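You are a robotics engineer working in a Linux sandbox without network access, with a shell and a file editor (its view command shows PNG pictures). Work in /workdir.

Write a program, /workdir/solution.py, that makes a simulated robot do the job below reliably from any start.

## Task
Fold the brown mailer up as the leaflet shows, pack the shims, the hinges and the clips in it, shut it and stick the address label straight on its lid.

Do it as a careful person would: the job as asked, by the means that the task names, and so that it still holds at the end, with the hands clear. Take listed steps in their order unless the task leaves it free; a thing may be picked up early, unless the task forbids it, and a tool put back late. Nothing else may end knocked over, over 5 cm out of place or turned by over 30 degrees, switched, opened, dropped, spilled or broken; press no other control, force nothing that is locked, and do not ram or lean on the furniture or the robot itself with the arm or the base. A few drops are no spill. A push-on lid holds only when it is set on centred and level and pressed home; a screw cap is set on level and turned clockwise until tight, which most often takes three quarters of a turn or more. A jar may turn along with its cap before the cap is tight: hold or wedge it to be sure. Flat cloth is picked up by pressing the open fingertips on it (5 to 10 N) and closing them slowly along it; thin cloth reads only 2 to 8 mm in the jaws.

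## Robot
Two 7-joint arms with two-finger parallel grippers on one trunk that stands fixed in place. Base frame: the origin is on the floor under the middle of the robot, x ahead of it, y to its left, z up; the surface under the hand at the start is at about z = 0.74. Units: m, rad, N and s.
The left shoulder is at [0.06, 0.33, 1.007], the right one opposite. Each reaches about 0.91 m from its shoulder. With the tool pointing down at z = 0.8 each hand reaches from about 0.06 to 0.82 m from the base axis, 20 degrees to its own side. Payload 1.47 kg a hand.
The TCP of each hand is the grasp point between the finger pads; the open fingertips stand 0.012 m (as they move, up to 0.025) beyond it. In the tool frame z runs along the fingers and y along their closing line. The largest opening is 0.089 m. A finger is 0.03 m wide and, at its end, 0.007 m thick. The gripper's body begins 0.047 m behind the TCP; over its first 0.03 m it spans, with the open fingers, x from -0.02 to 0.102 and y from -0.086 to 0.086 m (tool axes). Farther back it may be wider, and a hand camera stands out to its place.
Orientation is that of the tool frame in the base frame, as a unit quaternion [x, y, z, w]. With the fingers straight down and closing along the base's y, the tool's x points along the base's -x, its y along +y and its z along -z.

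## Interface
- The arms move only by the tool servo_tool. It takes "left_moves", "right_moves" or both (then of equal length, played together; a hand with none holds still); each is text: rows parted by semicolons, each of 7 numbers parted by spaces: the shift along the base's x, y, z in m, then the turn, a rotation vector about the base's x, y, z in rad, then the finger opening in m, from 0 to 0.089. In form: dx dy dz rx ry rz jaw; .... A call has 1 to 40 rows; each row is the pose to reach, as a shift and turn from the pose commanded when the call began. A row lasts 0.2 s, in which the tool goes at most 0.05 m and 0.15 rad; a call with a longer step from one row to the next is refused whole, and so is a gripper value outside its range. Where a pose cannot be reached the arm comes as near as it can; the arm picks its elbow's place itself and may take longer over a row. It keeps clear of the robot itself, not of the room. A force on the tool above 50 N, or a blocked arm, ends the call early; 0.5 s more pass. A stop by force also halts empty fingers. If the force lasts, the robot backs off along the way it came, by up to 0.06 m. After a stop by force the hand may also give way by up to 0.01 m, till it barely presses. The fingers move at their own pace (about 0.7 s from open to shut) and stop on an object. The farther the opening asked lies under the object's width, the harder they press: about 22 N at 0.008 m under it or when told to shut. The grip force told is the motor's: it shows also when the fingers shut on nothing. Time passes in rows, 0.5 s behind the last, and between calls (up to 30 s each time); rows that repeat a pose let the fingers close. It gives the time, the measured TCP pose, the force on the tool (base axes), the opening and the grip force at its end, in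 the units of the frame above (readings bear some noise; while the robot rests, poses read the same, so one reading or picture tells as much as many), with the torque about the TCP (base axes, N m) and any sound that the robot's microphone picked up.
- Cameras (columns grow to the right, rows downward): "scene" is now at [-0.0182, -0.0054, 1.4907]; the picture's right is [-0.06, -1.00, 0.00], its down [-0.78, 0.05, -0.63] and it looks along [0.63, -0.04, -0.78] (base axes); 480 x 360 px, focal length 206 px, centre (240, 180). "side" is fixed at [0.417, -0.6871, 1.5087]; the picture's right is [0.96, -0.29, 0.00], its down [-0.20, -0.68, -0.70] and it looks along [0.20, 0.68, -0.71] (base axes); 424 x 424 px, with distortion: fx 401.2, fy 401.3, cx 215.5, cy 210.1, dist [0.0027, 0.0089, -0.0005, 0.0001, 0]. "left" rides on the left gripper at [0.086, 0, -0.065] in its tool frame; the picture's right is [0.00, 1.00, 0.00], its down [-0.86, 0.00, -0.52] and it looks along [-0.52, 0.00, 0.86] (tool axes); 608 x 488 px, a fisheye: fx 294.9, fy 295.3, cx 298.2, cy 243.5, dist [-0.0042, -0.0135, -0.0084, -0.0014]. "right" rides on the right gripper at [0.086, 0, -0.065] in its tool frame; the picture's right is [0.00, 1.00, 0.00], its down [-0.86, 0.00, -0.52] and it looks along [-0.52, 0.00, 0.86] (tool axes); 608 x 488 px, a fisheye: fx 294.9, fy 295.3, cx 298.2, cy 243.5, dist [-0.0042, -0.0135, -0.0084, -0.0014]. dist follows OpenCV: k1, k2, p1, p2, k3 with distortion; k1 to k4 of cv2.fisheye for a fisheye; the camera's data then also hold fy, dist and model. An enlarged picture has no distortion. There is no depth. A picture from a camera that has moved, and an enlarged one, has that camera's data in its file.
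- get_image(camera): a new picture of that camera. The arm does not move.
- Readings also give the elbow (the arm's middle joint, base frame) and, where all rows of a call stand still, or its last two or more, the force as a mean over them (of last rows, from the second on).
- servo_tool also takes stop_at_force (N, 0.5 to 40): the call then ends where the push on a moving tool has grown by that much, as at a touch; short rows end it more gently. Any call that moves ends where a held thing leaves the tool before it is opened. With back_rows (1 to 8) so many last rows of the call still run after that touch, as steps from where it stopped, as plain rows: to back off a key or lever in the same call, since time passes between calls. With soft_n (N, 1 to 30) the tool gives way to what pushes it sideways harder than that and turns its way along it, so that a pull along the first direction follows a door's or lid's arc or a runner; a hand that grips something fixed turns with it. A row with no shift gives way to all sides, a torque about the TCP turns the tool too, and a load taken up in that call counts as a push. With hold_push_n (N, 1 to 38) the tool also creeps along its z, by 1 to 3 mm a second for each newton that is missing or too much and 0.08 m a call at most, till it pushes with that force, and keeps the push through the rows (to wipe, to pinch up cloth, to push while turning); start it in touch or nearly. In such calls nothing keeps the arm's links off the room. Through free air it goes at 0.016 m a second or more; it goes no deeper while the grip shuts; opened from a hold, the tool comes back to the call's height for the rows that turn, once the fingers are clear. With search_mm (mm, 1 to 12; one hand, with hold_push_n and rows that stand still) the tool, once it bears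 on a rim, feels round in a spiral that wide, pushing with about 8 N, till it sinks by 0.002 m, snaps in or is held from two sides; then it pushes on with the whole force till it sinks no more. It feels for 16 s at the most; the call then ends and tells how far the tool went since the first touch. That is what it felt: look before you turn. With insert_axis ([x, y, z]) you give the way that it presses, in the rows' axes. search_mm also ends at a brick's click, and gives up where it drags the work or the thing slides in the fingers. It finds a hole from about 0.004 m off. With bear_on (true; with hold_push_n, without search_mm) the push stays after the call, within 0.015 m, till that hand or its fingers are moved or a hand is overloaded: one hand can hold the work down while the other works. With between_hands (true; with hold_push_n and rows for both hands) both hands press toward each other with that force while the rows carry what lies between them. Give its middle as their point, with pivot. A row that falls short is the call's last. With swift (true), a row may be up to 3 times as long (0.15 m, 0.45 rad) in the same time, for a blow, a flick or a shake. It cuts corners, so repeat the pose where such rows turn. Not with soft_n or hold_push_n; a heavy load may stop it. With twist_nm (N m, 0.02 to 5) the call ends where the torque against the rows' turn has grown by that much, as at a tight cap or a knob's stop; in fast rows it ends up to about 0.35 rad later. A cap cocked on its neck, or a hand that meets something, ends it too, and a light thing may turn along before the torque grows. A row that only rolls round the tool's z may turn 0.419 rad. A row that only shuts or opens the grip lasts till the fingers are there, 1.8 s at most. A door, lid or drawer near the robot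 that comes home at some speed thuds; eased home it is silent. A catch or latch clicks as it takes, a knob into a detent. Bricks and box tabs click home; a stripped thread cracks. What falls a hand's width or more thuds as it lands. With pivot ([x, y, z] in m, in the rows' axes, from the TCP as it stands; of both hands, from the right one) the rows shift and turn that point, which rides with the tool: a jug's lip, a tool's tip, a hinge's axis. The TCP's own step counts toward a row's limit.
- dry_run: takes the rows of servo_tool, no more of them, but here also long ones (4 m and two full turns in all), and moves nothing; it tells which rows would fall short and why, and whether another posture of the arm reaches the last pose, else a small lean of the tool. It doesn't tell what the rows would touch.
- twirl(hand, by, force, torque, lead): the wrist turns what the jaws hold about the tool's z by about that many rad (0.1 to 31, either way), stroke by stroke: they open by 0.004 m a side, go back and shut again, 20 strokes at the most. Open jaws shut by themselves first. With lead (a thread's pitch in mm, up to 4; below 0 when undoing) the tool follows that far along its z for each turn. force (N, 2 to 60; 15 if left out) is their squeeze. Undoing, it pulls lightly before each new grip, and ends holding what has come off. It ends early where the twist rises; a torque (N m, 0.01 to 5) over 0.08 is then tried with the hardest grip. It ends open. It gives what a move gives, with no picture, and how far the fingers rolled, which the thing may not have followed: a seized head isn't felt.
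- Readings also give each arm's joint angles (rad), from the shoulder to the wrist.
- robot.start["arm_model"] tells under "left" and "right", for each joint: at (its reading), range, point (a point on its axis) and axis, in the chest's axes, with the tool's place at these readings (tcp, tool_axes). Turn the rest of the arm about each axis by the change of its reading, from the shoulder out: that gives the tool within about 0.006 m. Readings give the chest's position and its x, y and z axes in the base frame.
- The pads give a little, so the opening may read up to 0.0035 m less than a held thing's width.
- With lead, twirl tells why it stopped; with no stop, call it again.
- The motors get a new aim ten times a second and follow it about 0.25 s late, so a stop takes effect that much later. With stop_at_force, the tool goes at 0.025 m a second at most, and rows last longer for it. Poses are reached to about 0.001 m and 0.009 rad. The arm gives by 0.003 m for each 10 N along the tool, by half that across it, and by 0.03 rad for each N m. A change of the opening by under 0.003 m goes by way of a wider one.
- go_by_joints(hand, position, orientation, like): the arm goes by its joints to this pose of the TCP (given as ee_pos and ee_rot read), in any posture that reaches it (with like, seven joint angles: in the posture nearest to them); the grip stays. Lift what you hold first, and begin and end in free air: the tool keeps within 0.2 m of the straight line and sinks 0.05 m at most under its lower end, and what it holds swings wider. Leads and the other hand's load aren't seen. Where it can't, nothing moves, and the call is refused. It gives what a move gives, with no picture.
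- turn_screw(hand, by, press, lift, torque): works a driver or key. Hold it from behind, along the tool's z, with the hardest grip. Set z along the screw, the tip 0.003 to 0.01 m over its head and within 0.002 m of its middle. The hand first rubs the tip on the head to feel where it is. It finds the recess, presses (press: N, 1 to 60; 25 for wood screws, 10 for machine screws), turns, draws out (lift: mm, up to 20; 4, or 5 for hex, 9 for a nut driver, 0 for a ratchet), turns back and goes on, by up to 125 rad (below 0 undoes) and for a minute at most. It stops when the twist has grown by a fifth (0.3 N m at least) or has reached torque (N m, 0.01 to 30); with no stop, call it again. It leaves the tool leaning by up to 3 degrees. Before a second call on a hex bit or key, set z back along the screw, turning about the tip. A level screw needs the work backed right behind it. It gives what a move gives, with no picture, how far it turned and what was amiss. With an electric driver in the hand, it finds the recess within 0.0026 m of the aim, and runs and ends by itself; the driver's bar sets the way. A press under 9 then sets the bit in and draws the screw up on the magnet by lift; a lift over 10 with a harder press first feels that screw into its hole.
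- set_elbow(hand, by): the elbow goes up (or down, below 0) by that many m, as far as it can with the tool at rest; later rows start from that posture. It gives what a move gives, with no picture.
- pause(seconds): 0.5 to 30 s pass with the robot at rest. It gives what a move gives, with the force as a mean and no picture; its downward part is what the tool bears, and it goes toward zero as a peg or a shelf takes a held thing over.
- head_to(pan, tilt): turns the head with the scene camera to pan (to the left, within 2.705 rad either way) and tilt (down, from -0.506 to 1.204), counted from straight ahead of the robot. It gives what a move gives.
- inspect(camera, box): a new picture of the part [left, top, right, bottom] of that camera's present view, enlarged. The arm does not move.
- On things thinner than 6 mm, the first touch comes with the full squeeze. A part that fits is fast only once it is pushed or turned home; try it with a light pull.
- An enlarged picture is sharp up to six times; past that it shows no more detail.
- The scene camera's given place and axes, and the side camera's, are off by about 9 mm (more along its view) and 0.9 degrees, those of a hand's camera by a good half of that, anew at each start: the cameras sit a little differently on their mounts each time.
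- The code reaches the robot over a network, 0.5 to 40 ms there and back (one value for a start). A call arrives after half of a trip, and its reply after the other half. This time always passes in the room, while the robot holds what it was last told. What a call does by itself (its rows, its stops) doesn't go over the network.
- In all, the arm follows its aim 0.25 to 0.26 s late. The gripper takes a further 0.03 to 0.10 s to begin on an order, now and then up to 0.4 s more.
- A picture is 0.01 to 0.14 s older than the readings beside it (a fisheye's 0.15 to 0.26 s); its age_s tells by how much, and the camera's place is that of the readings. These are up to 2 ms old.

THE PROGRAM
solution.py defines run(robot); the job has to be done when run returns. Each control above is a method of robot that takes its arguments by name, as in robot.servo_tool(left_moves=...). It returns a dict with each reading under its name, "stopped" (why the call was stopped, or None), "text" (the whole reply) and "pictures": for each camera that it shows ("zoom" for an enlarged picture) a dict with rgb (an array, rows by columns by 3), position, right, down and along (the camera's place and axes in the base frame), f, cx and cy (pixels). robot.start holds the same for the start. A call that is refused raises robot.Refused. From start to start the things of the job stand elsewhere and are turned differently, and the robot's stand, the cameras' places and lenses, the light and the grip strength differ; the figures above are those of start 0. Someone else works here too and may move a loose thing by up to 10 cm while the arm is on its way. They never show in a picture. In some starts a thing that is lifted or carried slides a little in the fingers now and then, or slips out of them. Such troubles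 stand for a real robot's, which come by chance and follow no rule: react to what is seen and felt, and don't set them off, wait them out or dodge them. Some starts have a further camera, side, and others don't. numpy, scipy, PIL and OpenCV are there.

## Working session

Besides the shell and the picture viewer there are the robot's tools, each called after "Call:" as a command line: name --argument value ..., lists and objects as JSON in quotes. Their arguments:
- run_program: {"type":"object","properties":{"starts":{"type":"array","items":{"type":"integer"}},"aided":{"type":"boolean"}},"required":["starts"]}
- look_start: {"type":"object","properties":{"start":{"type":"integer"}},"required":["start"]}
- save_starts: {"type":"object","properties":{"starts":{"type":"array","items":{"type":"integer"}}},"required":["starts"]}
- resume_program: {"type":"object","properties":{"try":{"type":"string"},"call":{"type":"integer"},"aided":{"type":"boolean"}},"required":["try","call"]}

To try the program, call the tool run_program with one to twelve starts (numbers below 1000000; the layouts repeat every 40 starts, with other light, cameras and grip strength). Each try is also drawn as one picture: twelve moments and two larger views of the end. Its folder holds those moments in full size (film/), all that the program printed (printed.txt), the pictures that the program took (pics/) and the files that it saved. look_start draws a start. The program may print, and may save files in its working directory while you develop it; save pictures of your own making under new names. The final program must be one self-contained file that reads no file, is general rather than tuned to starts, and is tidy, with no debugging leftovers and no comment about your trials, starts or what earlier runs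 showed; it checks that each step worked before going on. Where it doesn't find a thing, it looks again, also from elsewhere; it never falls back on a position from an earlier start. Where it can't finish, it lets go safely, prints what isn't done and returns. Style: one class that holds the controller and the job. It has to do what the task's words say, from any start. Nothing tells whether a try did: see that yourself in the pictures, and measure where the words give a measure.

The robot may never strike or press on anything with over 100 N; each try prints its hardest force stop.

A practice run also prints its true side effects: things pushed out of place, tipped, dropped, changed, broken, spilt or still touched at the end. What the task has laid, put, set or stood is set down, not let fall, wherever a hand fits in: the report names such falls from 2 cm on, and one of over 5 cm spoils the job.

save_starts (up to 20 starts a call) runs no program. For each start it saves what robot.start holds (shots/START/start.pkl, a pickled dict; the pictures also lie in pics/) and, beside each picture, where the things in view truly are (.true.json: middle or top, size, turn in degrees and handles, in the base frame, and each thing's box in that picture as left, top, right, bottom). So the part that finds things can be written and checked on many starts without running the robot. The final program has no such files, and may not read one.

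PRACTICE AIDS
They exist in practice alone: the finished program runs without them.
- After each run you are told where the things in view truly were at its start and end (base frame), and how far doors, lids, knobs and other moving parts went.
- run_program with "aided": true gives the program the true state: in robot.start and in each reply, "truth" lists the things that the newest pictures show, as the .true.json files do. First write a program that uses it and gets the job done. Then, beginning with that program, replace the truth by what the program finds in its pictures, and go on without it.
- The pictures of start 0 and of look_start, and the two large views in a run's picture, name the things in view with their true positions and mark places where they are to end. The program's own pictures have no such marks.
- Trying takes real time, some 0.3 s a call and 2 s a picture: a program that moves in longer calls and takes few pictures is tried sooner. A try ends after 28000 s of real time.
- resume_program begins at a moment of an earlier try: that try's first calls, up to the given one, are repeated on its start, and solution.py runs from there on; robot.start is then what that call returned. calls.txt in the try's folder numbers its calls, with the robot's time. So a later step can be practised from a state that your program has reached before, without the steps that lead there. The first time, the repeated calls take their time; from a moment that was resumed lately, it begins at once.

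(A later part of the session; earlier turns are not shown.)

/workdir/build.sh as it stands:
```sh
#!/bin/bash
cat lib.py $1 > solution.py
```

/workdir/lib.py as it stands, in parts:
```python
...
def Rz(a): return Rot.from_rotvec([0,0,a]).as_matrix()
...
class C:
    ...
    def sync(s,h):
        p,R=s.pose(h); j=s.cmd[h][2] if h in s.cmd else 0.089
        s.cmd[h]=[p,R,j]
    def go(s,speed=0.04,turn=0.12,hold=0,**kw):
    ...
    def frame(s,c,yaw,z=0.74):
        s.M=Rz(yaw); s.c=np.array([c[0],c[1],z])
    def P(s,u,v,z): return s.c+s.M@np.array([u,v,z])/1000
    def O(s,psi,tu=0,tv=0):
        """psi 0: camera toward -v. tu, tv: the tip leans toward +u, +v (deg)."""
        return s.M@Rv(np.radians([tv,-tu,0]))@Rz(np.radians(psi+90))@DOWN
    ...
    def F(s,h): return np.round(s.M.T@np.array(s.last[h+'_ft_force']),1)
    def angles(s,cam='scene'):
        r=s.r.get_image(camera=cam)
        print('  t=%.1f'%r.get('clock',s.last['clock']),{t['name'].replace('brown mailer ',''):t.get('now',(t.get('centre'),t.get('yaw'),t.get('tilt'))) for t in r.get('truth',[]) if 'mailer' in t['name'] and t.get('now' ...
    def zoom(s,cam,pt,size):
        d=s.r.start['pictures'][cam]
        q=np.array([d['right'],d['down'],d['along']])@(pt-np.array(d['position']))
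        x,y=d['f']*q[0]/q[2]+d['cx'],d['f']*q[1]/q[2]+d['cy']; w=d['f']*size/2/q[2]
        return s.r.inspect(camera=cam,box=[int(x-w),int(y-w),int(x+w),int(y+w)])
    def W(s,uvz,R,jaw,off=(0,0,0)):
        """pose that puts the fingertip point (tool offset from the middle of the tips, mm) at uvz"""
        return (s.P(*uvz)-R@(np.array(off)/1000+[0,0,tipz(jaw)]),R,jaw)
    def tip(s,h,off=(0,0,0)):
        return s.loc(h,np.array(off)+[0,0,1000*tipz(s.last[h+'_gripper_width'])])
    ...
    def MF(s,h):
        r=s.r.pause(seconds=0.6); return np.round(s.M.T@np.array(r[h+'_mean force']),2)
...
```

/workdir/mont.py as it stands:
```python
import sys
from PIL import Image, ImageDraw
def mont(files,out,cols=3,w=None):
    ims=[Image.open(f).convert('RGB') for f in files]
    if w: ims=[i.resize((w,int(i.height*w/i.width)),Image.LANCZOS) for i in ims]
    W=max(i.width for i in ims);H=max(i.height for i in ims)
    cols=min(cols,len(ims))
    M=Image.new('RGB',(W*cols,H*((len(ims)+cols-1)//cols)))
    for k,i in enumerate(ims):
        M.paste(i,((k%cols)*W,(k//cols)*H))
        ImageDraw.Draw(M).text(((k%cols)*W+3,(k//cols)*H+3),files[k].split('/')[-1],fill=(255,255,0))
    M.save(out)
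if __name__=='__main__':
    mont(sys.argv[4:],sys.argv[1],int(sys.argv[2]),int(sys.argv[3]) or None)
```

Call:
run_program --starts '[0]' --aided true

```text
start 0: the program ran to its end; ended at 55 s after 34 calls; force stops 0; side effects: parcel is still touched; picture: runs/007_start0/film.png
truly, at the start (base frame, m): brown mailer middle [0.518, -0.03, 0.741], turned -86.0 degrees; shims middle [0.638, 0.327, 0.748], turned 102.0 degrees; brown mailer inside top [0.522, -0.029, 0.743], turned -86.0 degrees; hinges middle [0.754, 0.154, 0.748], turned -61.0 degrees; clips middle [0.505, 0.257, 0.748], turned -161.0 degrees; address label middle [0.646, -0.402, 0.815], turned -117.0 degrees; brown mailer left inner wall middle [0.501, 0.182, 0.741], turned to 0.0 degrees (shut 90.0, open 0.0); brown mailer left wall top middle [0.504, 0.144, 0.741], turned to 0.0 degrees (shut 90.0, open 0.0); brown mailer left outer wall middle [0.507, 0.104, 0.741], turned to -0.0 degrees (shut 90.0, open 0.0); brown mailer left front ear middle [0.419, 0.083, 0.741], turned to -0.0 degrees (shut 90.0, open 0.0); brown mailer right front ear middle [0.437, -0.156, 0.741], turned to -0.0 degrees (shut 90.0, open 0.0); brown mailer left back ear middle [0.598, 0.096, 0.741], turned to 0.0 degrees (shut 90.0, open 0.0); brown mailer right outer wall middle [0.528, -0.164, 0.741], turned to -0.0 degrees (shut 90.0, open 0.0); brown mailer right wall top middle [0.531, -0.203, 0.741], turned to 0.0 degrees (shut 90.0, open 0.0); brown mailer front wall middle [0.427, -0.037, 0.741], turned to 0.0 degrees (shut 90.0, open 0.0); brown mailer right inner wall middle [0.534, -0.242, 0.741], turned to 0.0 degrees (shut 90.0, open 0.0)
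truly, at the end (base frame, m): brown mailer middle [0.52, -0.03, 0.741], turned -85.0 degrees; shims middle [0.638, 0.327, 0.748], turned 102.0 degrees; brown mailer inside top [0.524, -0.03, 0.743], turned -85.0 degrees; hinges middle [0.754, 0.154, 0.748], turned -61.0 degrees; clips middle [0.505, 0.257, 0.748], turned -161.0 degrees; address label middle [0.646, -0.402, 0.815], turned -117.0 degrees; brown mailer left outer wall middle [0.508, 0.104, 0.741], turned to 0.0 degrees (shut 90.0, open 0.0); brown mailer right front ear middle [0.44, -0.157, 0.742], turned to 0.0 degrees (shut 90.0, open 0.0); brown mailer front wall middle [0.429, -0.038, 0.742], turned to 0.1 degrees (shut 90.0, open 0.0); brown mailer left wall top middle [0.505, 0.143, 0.742], turned to -0.0 degrees (shut 90.0, open 0.0); brown mailer left back ear middle [0.599, 0.097, 0.742], turned to 0.0 degrees (shut 90.0, open 0.0); brown mailer left front ear middle [0.42, 0.082, 0.742], turned to 0.0 degrees (shut 90.0, open 0.0); brown mailer right outer wall middle [0.531, -0.164, 0.741], turned to -0.0 degrees (shut 90.0, open 0.0); brown mailer back wall middle [0.611, -0.022, 0.741], turned to 0.0 degrees (shut 90.0, open 0.0); brown mailer right wall top middle [0.535, -0.203, 0.741], turned to -0.0 degrees (shut 90.0, open 0.0); brown mailer left inner wall middle [0.502, 0.182, 0.742], turned to -0.0 degrees (shut 90.0, open 0.0)
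truly, parts that move: brown mailer left inner wall turns from 90 (shut) to 0 (open) degrees: 0 at the start, 0 to 0 on the way, -0 at the end; brown mailer left wall top turns from 90 (shut) to 0 (open) degrees: 0 at the start, 0 to 0 on the way, -0 at the end; brown mailer left outer wall turns from 90 (shut) to 0 (open) degrees: -0 at the start, -0 to -0 on the way, 0 at the end; brown mailer left front ear turns from 90 (shut) to 0 (open) degrees: -0 at the start, -0 to -0 on the way, 0 at the end; brown mailer right front ear turns from 90 (shut) to 0 (open) degrees: -0 at the start, -0 to -0 on the way, 0 at the end; brown mailer left back ear turns from 90 (shut) to 0 (open) degrees: 0 at the start, 0 to 0 on the way, 0 at the end; brown mailer right outer wall turns from 90 (shut) to 0 (open) degrees: -0 at the start, -0 to -0 on the way, -0 at the end; brown mailer right wall top turns from 90 (shut) to 0 (open) degrees: 0 at the start, 0 to 0 on the way, -0 at the end
[-65.6   0.4   8. ] [-0.12 -2.42  5.52]
[  59.7 -133.     0.5] [ 0.13  0.25 -0.14]
[  61.  -126.     0.7] [ 0.47 -0.93  0.06]
  t=18.4 {'brown mailer': ([0.52, -0.03, 0.741], -85.0, 0)}
[  59.8 -124.    13.8] [ 0.01  0.07 -0.12]
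  t=20.8 {'brown mailer': ([0.52, -0.03, 0.741], -85.0, 0), 'front wall': 0.1}
[  60.1 -114.6   34.5] [0.07 0.11 0.26]
  t=23.9 {'brown mailer': ([0.52, -0.03, 0.741], -85.0, 0), 'front wall': 0.1}
[ 59.7 -86.4  54.4] [-0.05 -0.02  0.09]
  t=27.7 {'brown mailer': ([0.52, -0.03, 0.741], -85.0, 0), 'front wall': 0.1}
[  59.8 -113.5   21.7] [-0.02  0.12  0.06]
  t=32.1 {'brown mailer': ([0.52, -0.03, 0.741], -85.0, 0), 'front wall': 0.1}
[ 60.3 -60.4  61.3] [ 0.07 -0.08 -0.05]
  t=38.2 {'brown mailer': ([0.52, -0.03, 0.741], -85.0, 0), 'front wall': 0.1}
[  60.6 -108.1   30.4] [0.14 0.18 0.14]
  t=43.6 {'brown mailer': ([0.52, -0.03, 0.741], -85.0, 0), 'front wall': 0.1}
  t=43.6 {'brown mailer': ([0.52, -0.03, 0.741], -85.0, 0), 'front wall': 0.1}
```

```bash
cd /workdir; cat > last.sh <<'E'
#!/bin/bash
# last.sh [cols] [width] [glob]: print + montage of the newest run
d=$(ls -d runs/* | sort | tail -1); echo $d
cat $d/printed.txt | cut -c1-400
rm -f tmp/m.png
ls $d/pics/${3:-*zoom.png} >/dev/null 2>&1 && python3 mont.py tmp/m.png ${1:-4} ${2:-400} $d/pics/${3:-*zoom.png}
E
chmod +x last.sh; ./last.sh
```

```text
runs/007_start0
[-65.6   0.4   8. ] [-0.12 -2.42  5.52]
[  59.7 -133.     0.5] [ 0.13  0.25 -0.14]
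[  61.  -126.     0.7] [ 0.47 -0.93  0.06]
  t=18.4 {'brown mailer': ([0.52, -0.03, 0.741], -85.0, 0)}
[  59.8 -124.    13.8] [ 0.01  0.07 -0.12]
  t=20.8 {'brown mailer': ([0.52, -0.03, 0.741], -85.0, 0), 'front wall': 0.1}
[  60.1 -114.6   34.5] [0.07 0.11 0.26]
  t=23.9 {'brown mailer': ([0.52, -0.03, 0.741], -85.0, 0), 'front wall': 0.1}
[ 59.7 -86.4  54.4] [-0.05 -0.02  0.09]
  t=27.7 {'brown mailer': ([0.52, -0.03, 0.741], -85.0, 0), 'front wall': 0.1}
[  59.8 -113.5   21.7] [-0.02  0.12  0.06]
  t=32.1 {'brown mailer': ([0.52, -0.03, 0.741], -85.0, 0), 'front wall': 0.1}
[ 60.3 -60.4  61.3] [ 0.07 -0.08 -0.05]
  t=38.2 {'brown mailer': ([0.52, -0.03, 0.741], -85.0, 0), 'front wall': 0.1}
[  60.6 -108.1   30.4] [0.14 0.18 0.14]
  t=43.6 {'brown mailer': ([0.52, -0.03, 0.741], -85.0, 0), 'front wall': 0.1}
  t=43.6 {'brown mailer': ([0.52, -0.03, 0.741], -85.0, 0), 'front wall': 0.1}
```

View /workdir/tmp/m.png

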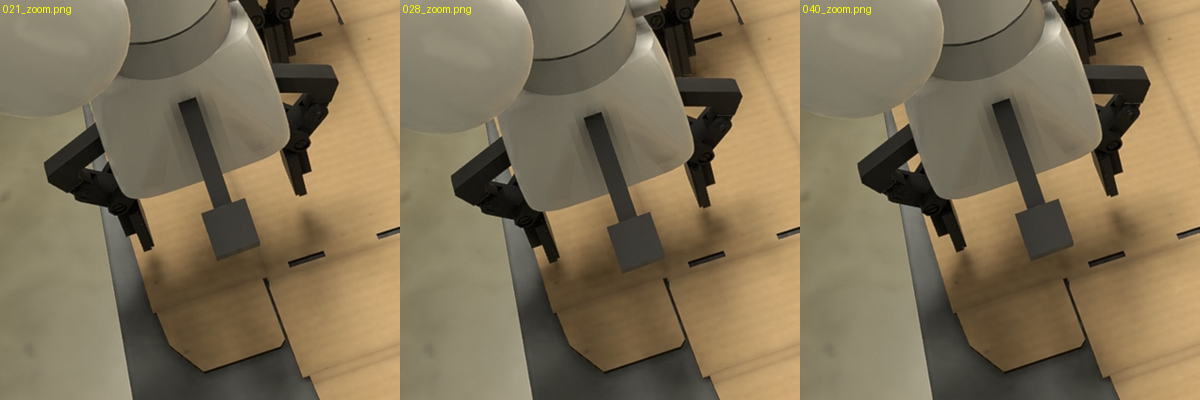

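```bash
cd /workdir; cat > e1.py <<'E'
import time
def run(robot):
    c=C(robot); c.frame([0.518,-0.030],np.radians(-85.6)); P,O,W=c.P,c.O,c.W
    Rl=O(225,tu=25,tv=-8)
    c.go(left=[(P(-200,0,230),O(135),0),(P(-200,0,230),O(225),0),W((-60,45,60),Rl,0)],
         right=[(P(150,-60,230),O(-135),.089),(P(150,-60,230),O(-270),.089),(P(150,-90,100),O(-270),.089)])
    c.go(left=W((30,45,20),Rl,0)); c.go(left=W((30,45,5),Rl,0),speed=0.003); print(c.tip('left'),c.MF('left'))
    R=O(-270,tv=5); J=0.089
    sg=-np.sign((c.M.T@R)[1,1]); off=(0,sg*44.5,0)
    c.go(right=W((30,-133,10),R,J,off))
    c.go(right=W((30,-133,1.0),R,J,off),speed=0.003); print(c.tip('right',off),c.MF('right'))
    c.go(right=W((30,-124,1.0),R,J,off),speed=0.002); print(c.tip('right',off),c.MF('right'))
    c.angles()
    def arc(a0,a1,r0,r1=None,st=3,v0=-55.4):
        n=int(abs(a1-a0)/st)+1
        return [W((30,v0-r*np.cos(np.radians(a)),1+r*np.sin(np.radians(a))),R,J,off) for a,r in zip(np.linspace(a0,a1,n),np.linspace(r0,r1 or r0,n))]
    def rep(): print(c.tip('right',off),c.MF('right')); c.angles()
    c.go(right=arc(0,10,68.6,66)); rep()
    c.go(right=arc(10,30,66,63)); rep()
    c.zoom('side',P(50,-88,30),0.25)
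    c.go(right=arc(30,60,63,55)); rep()
    c.go(right=arc(60,10,55)); rep()
    c.zoom('side',P(50,-88,30),0.25)
E
./build.sh e1.py
```

```text
(no output)
```

Call:
run_program --starts '[0]' --aided true

```text
start 0: the program ran to its end; ended at 36 s after 25 calls; force stops 0; side effects: parcel is still touched; picture: runs/008_start0/film.png
truly, at the start (base frame, m): brown mailer middle [0.518, -0.03, 0.741], turned -86.0 degrees; shims middle [0.638, 0.327, 0.748], turned 102.0 degrees; brown mailer inside top [0.522, -0.029, 0.743], turned -86.0 degrees; hinges middle [0.754, 0.154, 0.748], turned -61.0 degrees; clips middle [0.505, 0.257, 0.748], turned -161.0 degrees; address label middle [0.646, -0.402, 0.815], turned -117.0 degrees; brown mailer left inner wall middle [0.501, 0.182, 0.741], turned to 0.0 degrees (shut 90.0, open 0.0); brown mailer left wall top middle [0.504, 0.144, 0.741], turned to 0.0 degrees (shut 90.0, open 0.0); brown mailer left outer wall middle [0.507, 0.104, 0.741], turned to -0.0 degrees (shut 90.0, open 0.0); brown mailer left front ear middle [0.419, 0.083, 0.741], turned to -0.0 degrees (shut 90.0, open 0.0); brown mailer right front ear middle [0.437, -0.156, 0.741], turned to -0.0 degrees (shut 90.0, open 0.0); brown mailer left back ear middle [0.598, 0.096, 0.741], turned to 0.0 degrees (shut 90.0, open 0.0); brown mailer right outer wall middle [0.528, -0.164, 0.741], turned to -0.0 degrees (shut 90.0, open 0.0); brown mailer right wall top middle [0.531, -0.203, 0.741], turned to 0.0 degrees (shut 90.0, open 0.0); brown mailer front wall middle [0.427, -0.037, 0.741], turned to 0.0 degrees (shut 90.0, open 0.0); brown mailer right inner wall middle [0.534, -0.242, 0.741], turned to 0.0 degrees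 (shut 90.0, open 0.0)
truly, at the end (base frame, m): brown mailer middle [0.546, -0.026, 0.741], turned -85.0 degrees; shims middle [0.638, 0.327, 0.748], turned 102.0 degrees; brown mailer inside top [0.55, -0.026, 0.743], turned -85.0 degrees; hinges middle [0.76, 0.156, 0.748], turned -59.0 degrees; clips middle [0.505, 0.257, 0.748], turned -161.0 degrees; address label middle [0.646, -0.402, 0.815], turned -117.0 degrees; brown mailer front wall middle [0.455, -0.034, 0.742], turned to 1.5 degrees (shut 90.0, open 0.0); brown mailer back wall middle [0.637, -0.018, 0.742], turned to 0.3 degrees (shut 90.0, open 0.0); brown mailer right front ear middle [0.467, -0.153, 0.742], turned to -0.0 degrees (shut 90.0, open 0.0); brown mailer right outer wall middle [0.558, -0.16, 0.742], turned to 0.3 degrees (shut 90.0, open 0.0); brown mailer right back ear middle [0.647, -0.137, 0.742], turned to 0.1 degrees (shut 90.0, open 0.0); brown mailer left front ear middle [0.446, 0.085, 0.742], turned to -0.0 degrees (shut 90.0, open 0.0); brown mailer right wall top middle [0.562, -0.199, 0.742], turned to -0.0 degrees (shut 90.0, open 0.0); brown mailer left back ear middle [0.625, 0.101, 0.742], turned to 0.0 degrees (shut 90.0, open 0.0); brown mailer left outer wall middle [0.534, 0.108, 0.742], turned to 0.1 degrees (shut 90.0, open 0.0); brown mailer lid middle [0.727, -0.01, 0.742], turned to -0.4 degrees (shut 90.0, open 0.0)
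truly, parts that move: brown mailer left inner wall turns from 90 (shut) to 0 (open) degrees: 0 at the start, 0 to 0 on the way, 0 at the end; brown mailer left wall top turns from 90 (shut) to 0 (open) degrees: 0 at the start, 0 to 0 on the way, 0 at the end; brown mailer left outer wall turns from 90 (shut) to 0 (open) degrees: -0 at the start, -0 to 0.6 on the way, 0.1 at the end; brown mailer left front ear turns from 90 (shut) to 0 (open) degrees: -0 at the start, -0 to -0 on the way, -0 at the end; brown mailer right front ear turns from 90 (shut) to 0 (open) degrees: -0 at the start, -0 to -0 on the way, -0 at the end; brown mailer left back ear turns from 90 (shut) to 0 (open) degrees: 0 at the start, 0 to 0 on the way, 0 at the end; brown mailer right outer wall turns from 90 (shut) to 0 (open) degrees: -0 at the start, -0 to 1 on the way, 0.3 at the end; brown mailer right wall top turns from 90 (shut) to 0 (open) degrees: 0 at the start, 0 to 0 on the way, -0 at the end
[29.8 46.4  8.8] [-1.13 -1.67  5.13]
[  29.4 -133.3    1. ] [-0.   -0.16  0.03]
[  30.6 -125.3    1.1] [ 0.47 -2.72  1.23]
  t=20.2 {'brown mailer': ([0.52, -0.03, 0.742], -86.0, 0)}
[  30.6 -122.7   11.8] [ 0.13 -5.06 -0.29]
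  t=22.6 {'brown mailer': ([0.522, -0.029, 0.744], -85.0, 3), 'front wall': 1.7, 'back wall': 2.8}
[  30.5 -113.9   30.9] [ 0.52 -6.26 -0.15]
  t=25.7 {'brown mailer': ([0.528, -0.028, 0.749], -85.0, 7), 'front wall': 5.6, 'back wall': 7.1, 'right outer wall': 0.1, 'lid': 0.1}
[ 30.3 -88.7  47.1] [  0.61 -10.16   0.46]
  t=29.5 {'brown mailer': ([0.548, -0.026, 0.75], -85.0, 8), 'front wall': 16.2, 'back wall': 8.4, 'right outer wall': 1.0, 'right back ear': 0.1, 'left outer wall': 0.6, 'lid': 0.2}
[  29.9 -108.7   10.3] [0.05 0.13 0.04]
  t=34.5 {'brown mailer': ([0.546, -0.026, 0.741], -85.0, 0), 'front wall': 1.5, 'back wall': 0.3, 'right outer wall': 0.3, 'right back ear': 0.1, 'left outer wall': 0.1, 'lid': -0.4}
```

```bash
cd /workdir; ./last.sh | head -5
```

```text
runs/008_start0
[29.8 46.4  8.8] [-1.13 -1.67  5.13]
[  29.4 -133.3    1. ] [-0.   -0.16  0.03]
[  30.6 -125.3    1.1] [ 0.47 -2.72  1.23]
  t=20.2 {'brown mailer': ([0.52, -0.03, 0.742], -86.0, 0)}
```

```bash
cd /workdir; cat >> lib.py <<'E'
def ang(c):
    return {t['name'].replace('brown mailer ','').replace('left','L').replace('right','R').replace(' wall',''):t.get('now',(t.get('centre'),t.get('yaw'),t.get('tilt'))) for t in c.last.get('truth',[]) if 'mailer' in t['name'] and abs(t.get('now',9))>1.5 and 'inside' not in t['name']}
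E
cat > e1.py <<'E'
def run(robot):
    c=C(robot); c.frame([0.518,-0.030],np.radians(-85.6)); P,O,W=c.P,c.O,c.W
    Rl=O(180,tu=35)
    c.go(left=[(P(-200,0,230),O(135),0),W((-60,15,60),Rl,0),W((0,15,20),Rl,0)],
         right=[(P(150,-60,230),O(-135),.05),(P(150,-90,130),O(-270),.05),(P(60,-110,50),O(-270),.05)],turn=0.145)
    c.go(left=W((0,15,2),Rl,0),speed=0.004); print(c.tip('left'),c.MF('left'))
    R=O(-270,tv=5); J=0.05
    sg=-np.sign((c.M.T@R)[1,1]); off=(0,sg*25,0)
    U=30
    c.go(right=W((U,-133,10),R,J,off))
    c.go(right=W((U,-133,1.2),R,J,off),speed=0.004)
    v=c.M[:,1].tolist()
    c.go(right=W((U,-127,1.2),R,J,off),speed=0.003,hold=5,hold_push_n=4,insert_axis=v)
    def rep(): print(c.last['clock'],c.tip('right',off),c.MF('right'),c.F('left'),ang(c))
    rep(); print(c.last['text'][-400:])
    def arc(a0,a1,r0,r1=None,st=3,v0=-55.4):
        n=int(abs(a1-a0)/st)+1
        return [W((U,v0-r*np.cos(np.radians(a)),1+r*np.sin(np.radians(a))),R,J,off) for a,r in zip(np.linspace(a0,a1,n),np.linspace(r0,r1 or r0,n))]
    c.go(right=arc(0,30,72,st=2),hold_push_n=4,insert_axis=v); rep()
    c.go(right=arc(30,48,72,st=2),hold_push_n=4,insert_axis=v); rep()
    c.sync('right')
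    c.go(right=c.d('right',0,15,-4),speed=0.004); rep()
    c.go(right=c.d('right',0,-30,-15),speed=0.006); rep()
    c.go(right=arc(40,88,58,st=6)); rep()
    c.go(right=arc(88,40,58,st=8)); rep()
    robot.pause(seconds=5); c.go(right=c.d('right',0,0,0)); rep()
    c.zoom('side',P(50,-88,30),0.3)
E
./build.sh e1.py
```

```text
(no output)
```

Call:
run_program --starts '[0]' --aided true

```text
start 0: the program ran to its end; ended at 44 s after 24 calls; force stops 0; side effects: parcel is still touched; picture: runs/009_start0/film.png
truly, at the start (base frame, m): brown mailer middle [0.518, -0.03, 0.741], turned -86.0 degrees; shims middle [0.638, 0.327, 0.748], turned 102.0 degrees; brown mailer inside top [0.522, -0.029, 0.743], turned -86.0 degrees; hinges middle [0.754, 0.154, 0.748], turned -61.0 degrees; clips middle [0.505, 0.257, 0.748], turned -161.0 degrees; address label middle [0.646, -0.402, 0.815], turned -117.0 degrees; brown mailer left inner wall middle [0.501, 0.182, 0.741], turned to 0.0 degrees (shut 90.0, open 0.0); brown mailer left wall top middle [0.504, 0.144, 0.741], turned to 0.0 degrees (shut 90.0, open 0.0); brown mailer left outer wall middle [0.507, 0.104, 0.741], turned to -0.0 degrees (shut 90.0, open 0.0); brown mailer left front ear middle [0.419, 0.083, 0.741], turned to -0.0 degrees (shut 90.0, open 0.0); brown mailer right front ear middle [0.437, -0.156, 0.741], turned to -0.0 degrees (shut 90.0, open 0.0); brown mailer left back ear middle [0.598, 0.096, 0.741], turned to 0.0 degrees (shut 90.0, open 0.0); brown mailer right outer wall middle [0.528, -0.164, 0.741], turned to -0.0 degrees (shut 90.0, open 0.0); brown mailer right wall top middle [0.531, -0.203, 0.741], turned to 0.0 degrees (shut 90.0, open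 0.0); brown mailer front wall middle [0.427, -0.037, 0.741], turned to 0.0 degrees (shut 90.0, open 0.0); brown mailer right inner wall middle [0.534, -0.242, 0.741], turned to 0.0 degrees (shut 90.0, open 0.0)
truly, at the end (base frame, m): brown mailer middle [0.519, -0.03, 0.741], turned -86.0 degrees; shims middle [0.638, 0.327, 0.748], turned 102.0 degrees; brown mailer inside top [0.523, -0.03, 0.743], turned -86.0 degrees; hinges middle [0.754, 0.154, 0.748], turned -61.0 degrees; clips middle [0.505, 0.257, 0.748], turned -161.0 degrees; address label middle [0.646, -0.402, 0.815], turned -117.0 degrees; brown mailer front wall middle [0.428, -0.037, 0.741], turned to 0.0 degrees (shut 90.0, open 0.0); brown mailer back wall middle [0.61, -0.023, 0.742], turned to 0.0 degrees (shut 90.0, open 0.0); brown mailer right front ear middle [0.438, -0.157, 0.742], turned to 0.0 degrees (shut 90.0, open 0.0); brown mailer left outer wall middle [0.508, 0.104, 0.741], turned to 0.0 degrees (shut 90.0, open 0.0); brown mailer left back ear middle [0.599, 0.096, 0.742], turned to 0.0 degrees (shut 90.0, open 0.0); brown mailer right outer wall middle [0.529, -0.164, 0.741], turned to 0.0 degrees (shut 90.0, open 0.0); brown mailer left front ear middle [0.419, 0.082, 0.742], turned to 0.0 degrees (shut 90.0, open 0.0); brown mailer right back ear middle [0.618, -0.143, 0.742], turned to 0.0 degrees (shut 90.0, open 0.0); brown mailer left wall top middle [0.505, 0.143, 0.742], turned to -0.0 degrees (shut 90.0, open 0.0); brown mailer lid middle [0.699, -0.016, 0.742], turned to -0.0 degrees (shut 90.0, open 0.0)
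truly, parts that move: brown mailer left inner wall turns from 90 (shut) to 0 (open) degrees: 0 at the start, 0 to 0 on the way, 0 at the end; brown mailer left wall top turns from 90 (shut) to 0 (open) degrees: 0 at the start, 0 to 0 on the way, -0 at the end; brown mailer left outer wall turns from 90 (shut) to 0 (open) degrees: -0 at the start, -0 to -0 on the way, 0 at the end; brown mailer left front ear turns from 90 (shut) to 0 (open) degrees: -0 at the start, -0 to -0 on the way, 0 at the end; brown mailer right front ear turns from 90 (shut) to 0 (open) degrees: -0 at the start, -0 to -0 on the way, 0 at the end; brown mailer left back ear turns from 90 (shut) to 0 (open) degrees: 0 at the start, 0 to 0 on the way, 0 at the end; brown mailer right outer wall turns from 90 (shut) to 0 (open) degrees: -0 at the start, -0 to -0 on the way, 0 at the end; brown mailer right wall top turns from 90 (shut) to 0 (open) degrees: 0 at the start, 0 to 0 on the way, -0 at the end
[ 0.6 15.2  5.2] [-0.93 -1.27  5.87]
15.1 [  30.1 -122.9    3.2] [ 0.22 -2.05  3.54] [-1.  -0.4  5.5] {'brown mailer': ([0.518, -0.03, 0.741], -86.0, 0)}
ght_moment: [0.01, 0.12, 0.0]
right_gripper_width: 0.0508
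right_gripper_force: 1.6
right_joint angles: [1.054, 0.284, -0.393, 2.398, 0.161, 0.417, 2.028]
right_elbow: [0.1421, -0.2286, 1.2776]
right joints allow a turn about the tool's z of: [1.745, -5.934]
chest position: [-0.0001, -0.0, 1.0069]
chest axes: [[1.0, 0.0, 0.0002], [0.0, 1.0, 0.0], [-0.0002, 0.0, 1.0]]
head pan, tilt: [-0.065, 0.892]
19.9 [ 30.5 -89.6  37.8] [0.03 0.18 0.23] [-0.5 -0.2  5.6] {'brown mailer': ([0.519, -0.03, 0.741], -86.0, 0)}
23.5 [ 30.  -59.3  54.6] [-0.13  0.21  0.12] [-0.9  0.2  5.4] {'brown mailer': ([0.519, -0.03, 0.741], -86.0, 0)}
25.9 [ 30.1 -44.3  50.5] [ 0.02 -0.13  0.04] [-1.2  0.5  6. ] {'brown mailer': ([0.519, -0.03, 0.741], -86.0, 0)}
28.8 [ 29.9 -73.9  36. ] [ 0.05 -0.22 -0.3 ] [-0.8 -1.1  5.8] {'brown mailer': ([0.519, -0.03, 0.741], -86.0, 0)}
32.2 [ 29.9 -57.6  59.2] [ 0.06 -0.17  0.11] [-0.7 -1.7  5.5] {'brown mailer': ([0.519, -0.03, 0.741], -86.0, 0)}
35.2 [ 29.1 -99.9  38.2] [-0.05 -0.16  0.17] [ 0.4 -0.5  5.6] {'brown mailer': ([0.519, -0.03, 0.741], -86.0, 0)}
42.5 [ 29.5 -99.7  38.2] [-0.03 -0.1   0.16] [-0.2 -0.5  5.7] {'brown mailer': ([0.519, -0.03, 0.741], -86.0, 0)}
```

```bash
cd /workdir; ./last.sh 
```

```text
runs/009_start0
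[ 0.6 15.2  5.2] [-0.93 -1.27  5.87]
15.1 [  30.1 -122.9    3.2] [ 0.22 -2.05  3.54] [-1.  -0.4  5.5] {'brown mailer': ([0.518, -0.03, 0.741], -86.0, 0)}
ght_moment: [0.01, 0.12, 0.0]
right_gripper_width: 0.0508
right_gripper_force: 1.6
right_joint angles: [1.054, 0.284, -0.393, 2.398, 0.161, 0.417, 2.028]
right_elbow: [0.1421, -0.2286, 1.2776]
right joints allow a turn about the tool's z of: [1.745, -5.934]
chest position: [-0.0001, -0.0, 1.0069]
chest axes: [[1.0, 0.0, 0.0002], [0.0, 1.0, 0.0], [-0.0002, 0.0, 1.0]]
head pan, tilt: [-0.065, 0.892]
19.9 [ 30.5 -89.6  37.8] [0.03 0.18 0.23] [-0.5 -0.2  5.6] {'brown mailer': ([0.519, -0.03, 0.741], -86.0, 0)}
23.5 [ 30.  -59.3  54.6] [-0.13  0.21  0.12] [-0.9  0.2  5.4] {'brown mailer': ([0.519, -0.03, 0.741], -86.0, 0)}
25.9 [ 30.1 -44.3  50.5] [ 0.02 -0.13  0.04] [-1.2  0.5  6. ] {'brown mailer': ([0.519, -0.03, 0.741], -86.0, 0)}
28.8 [ 29.9 -73.9  36. ] [ 0.05 -0.22 -0.3 ] [-0.8 -1.1  5.8] {'brown mailer': ([0.519, -0.03, 0.741], -86.0, 0)}
32.2 [ 29.9 -57.6  59.2] [ 0.06 -0.17  0.11] [-0.7 -1.7  5.5] {'brown mailer': ([0.519, -0.03, 0.741], -86.0, 0)}
35.2 [ 29.1 -99.9  38.2] [-0.05 -0.16  0.17] [ 0.4 -0.5  5.6] {'brown mailer': ([0.519, -0.03, 0.741], -86.0, 0)}
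42.5 [ 29.5 -99.7  38.2] [-0.03 -0.1   0.16] [-0.2 -0.5  5.7] {'brown mailer': ([0.519, -0.03, 0.741], -86.0, 0)}
```

```bash
cd /workdir; cat >> lib.py <<'E'
def true_frame(c):
    T={t['name']:t for t in c.last['truth']}; m=T['brown mailer']; cc=np.array(m['centre'][:2]); a=np.radians(m['yaw'])
    K={'right inner wall':(212.5,0),'left inner wall':(-212.5,0),'right wall top':(173.8,0),'left wall top':(-173.8,0),'right outer wall':(134.4,0),'left outer wall':(-134.4,0),
       'front wall':(0,-91.3),'back wall':(0,91.7),'left front ear':(-119.7,-90),'right front ear':(119.7,-90),'left back ear':(-119.7,90.2),'right back ear':(119.7,90.2),'lid':(0,181.5)}
    A=[(0,0)];B=[cc]
    for k,v in K.items():
        t=T.get('brown mailer '+k)
        if t and t['centre'][2]<0.7435: A.append(np.array(v)/1000);B.append(t['centre'][:2])
    A=np.array(A);B=np.array(B)
    if len(A)>3:
        a0,b0=A-A.mean(0),B-B.mean(0); a=np.arctan2((a0[:,0]*b0[:,1]-a0[:,1]*b0[:,0]).sum(),(a0*b0).sum())
        cc=B.mean(0)-Rz(a)[:2,:2]@A.mean(0)
    c.frame(cc,a)
E
cat > e1.py <<'E'
def run(robot):
    c=C(robot); true_frame(c); P,O,W=c.P,c.O,c.W
    Rl=O(180,tu=35)
    c.go(left=[(P(-200,0,230),O(135),0),W((-60,15,60),Rl,0),W((0,15,20),Rl,0)],
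         right=[(P(150,-60,230),O(-135),.05),(P(150,-90,130),O(-270),.05),(P(60,-110,50),O(-270),.05)],turn=0.4,speed=0.1,swift=True)
    R=O(-270,tv=5); J=0.05
    sg=-np.sign((c.M.T@R)[1,1]); off=(0,sg*25,0)
    U=30
    c.go(left=[W((0,15,12),Rl,0),W((0,15,-1),Rl,0)],right=[W((U,-133,10),R,J,off),W((U,-133,0.2),R,J,off)],speed=0.008); print(c.tip('left'),c.F('left'))
    v=c.M[:,1].tolist()
    def rep(): print(c.last['clock'],c.tip('right',off),np.round(c.M.T@c.last.get('right_mean force',c.last['right_ft_force']),2),c.F('left'),ang(c))
    rep()
    c.go(right=W((U,-124.5,0.2),R,J,off),speed=0.003,hold=2)
    rep()
    def arc(a0,a1,r0,r1=None,st=3,v0=-55.4):
        n=int(abs(a1-a0)/st)+1
        return [W((U,v0-r*np.cos(np.radians(a)),0.2+r*np.sin(np.radians(a))),R,J,off) for a,r in zip(np.linspace(a0,a1,n),np.linspace(r0,r1 or r0,n))]
    c.go(right=arc(0,30,69,68,st=4),hold=2); rep()
    c.go(right=arc(30,60,68,58,st=5),hold=2); rep()
    c.go(right=arc(60,15,58,st=10)); rep()
    c.go(right=arc(15,88,58,st=10),hold=3); rep()
    c.go(right=arc(88,30,58,st=10)); rep()
    robot.pause(seconds=3); c.go(right=c.d('right',0,0,0)); rep()
E
./build.sh e1.py
```

```text
(no output)
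```

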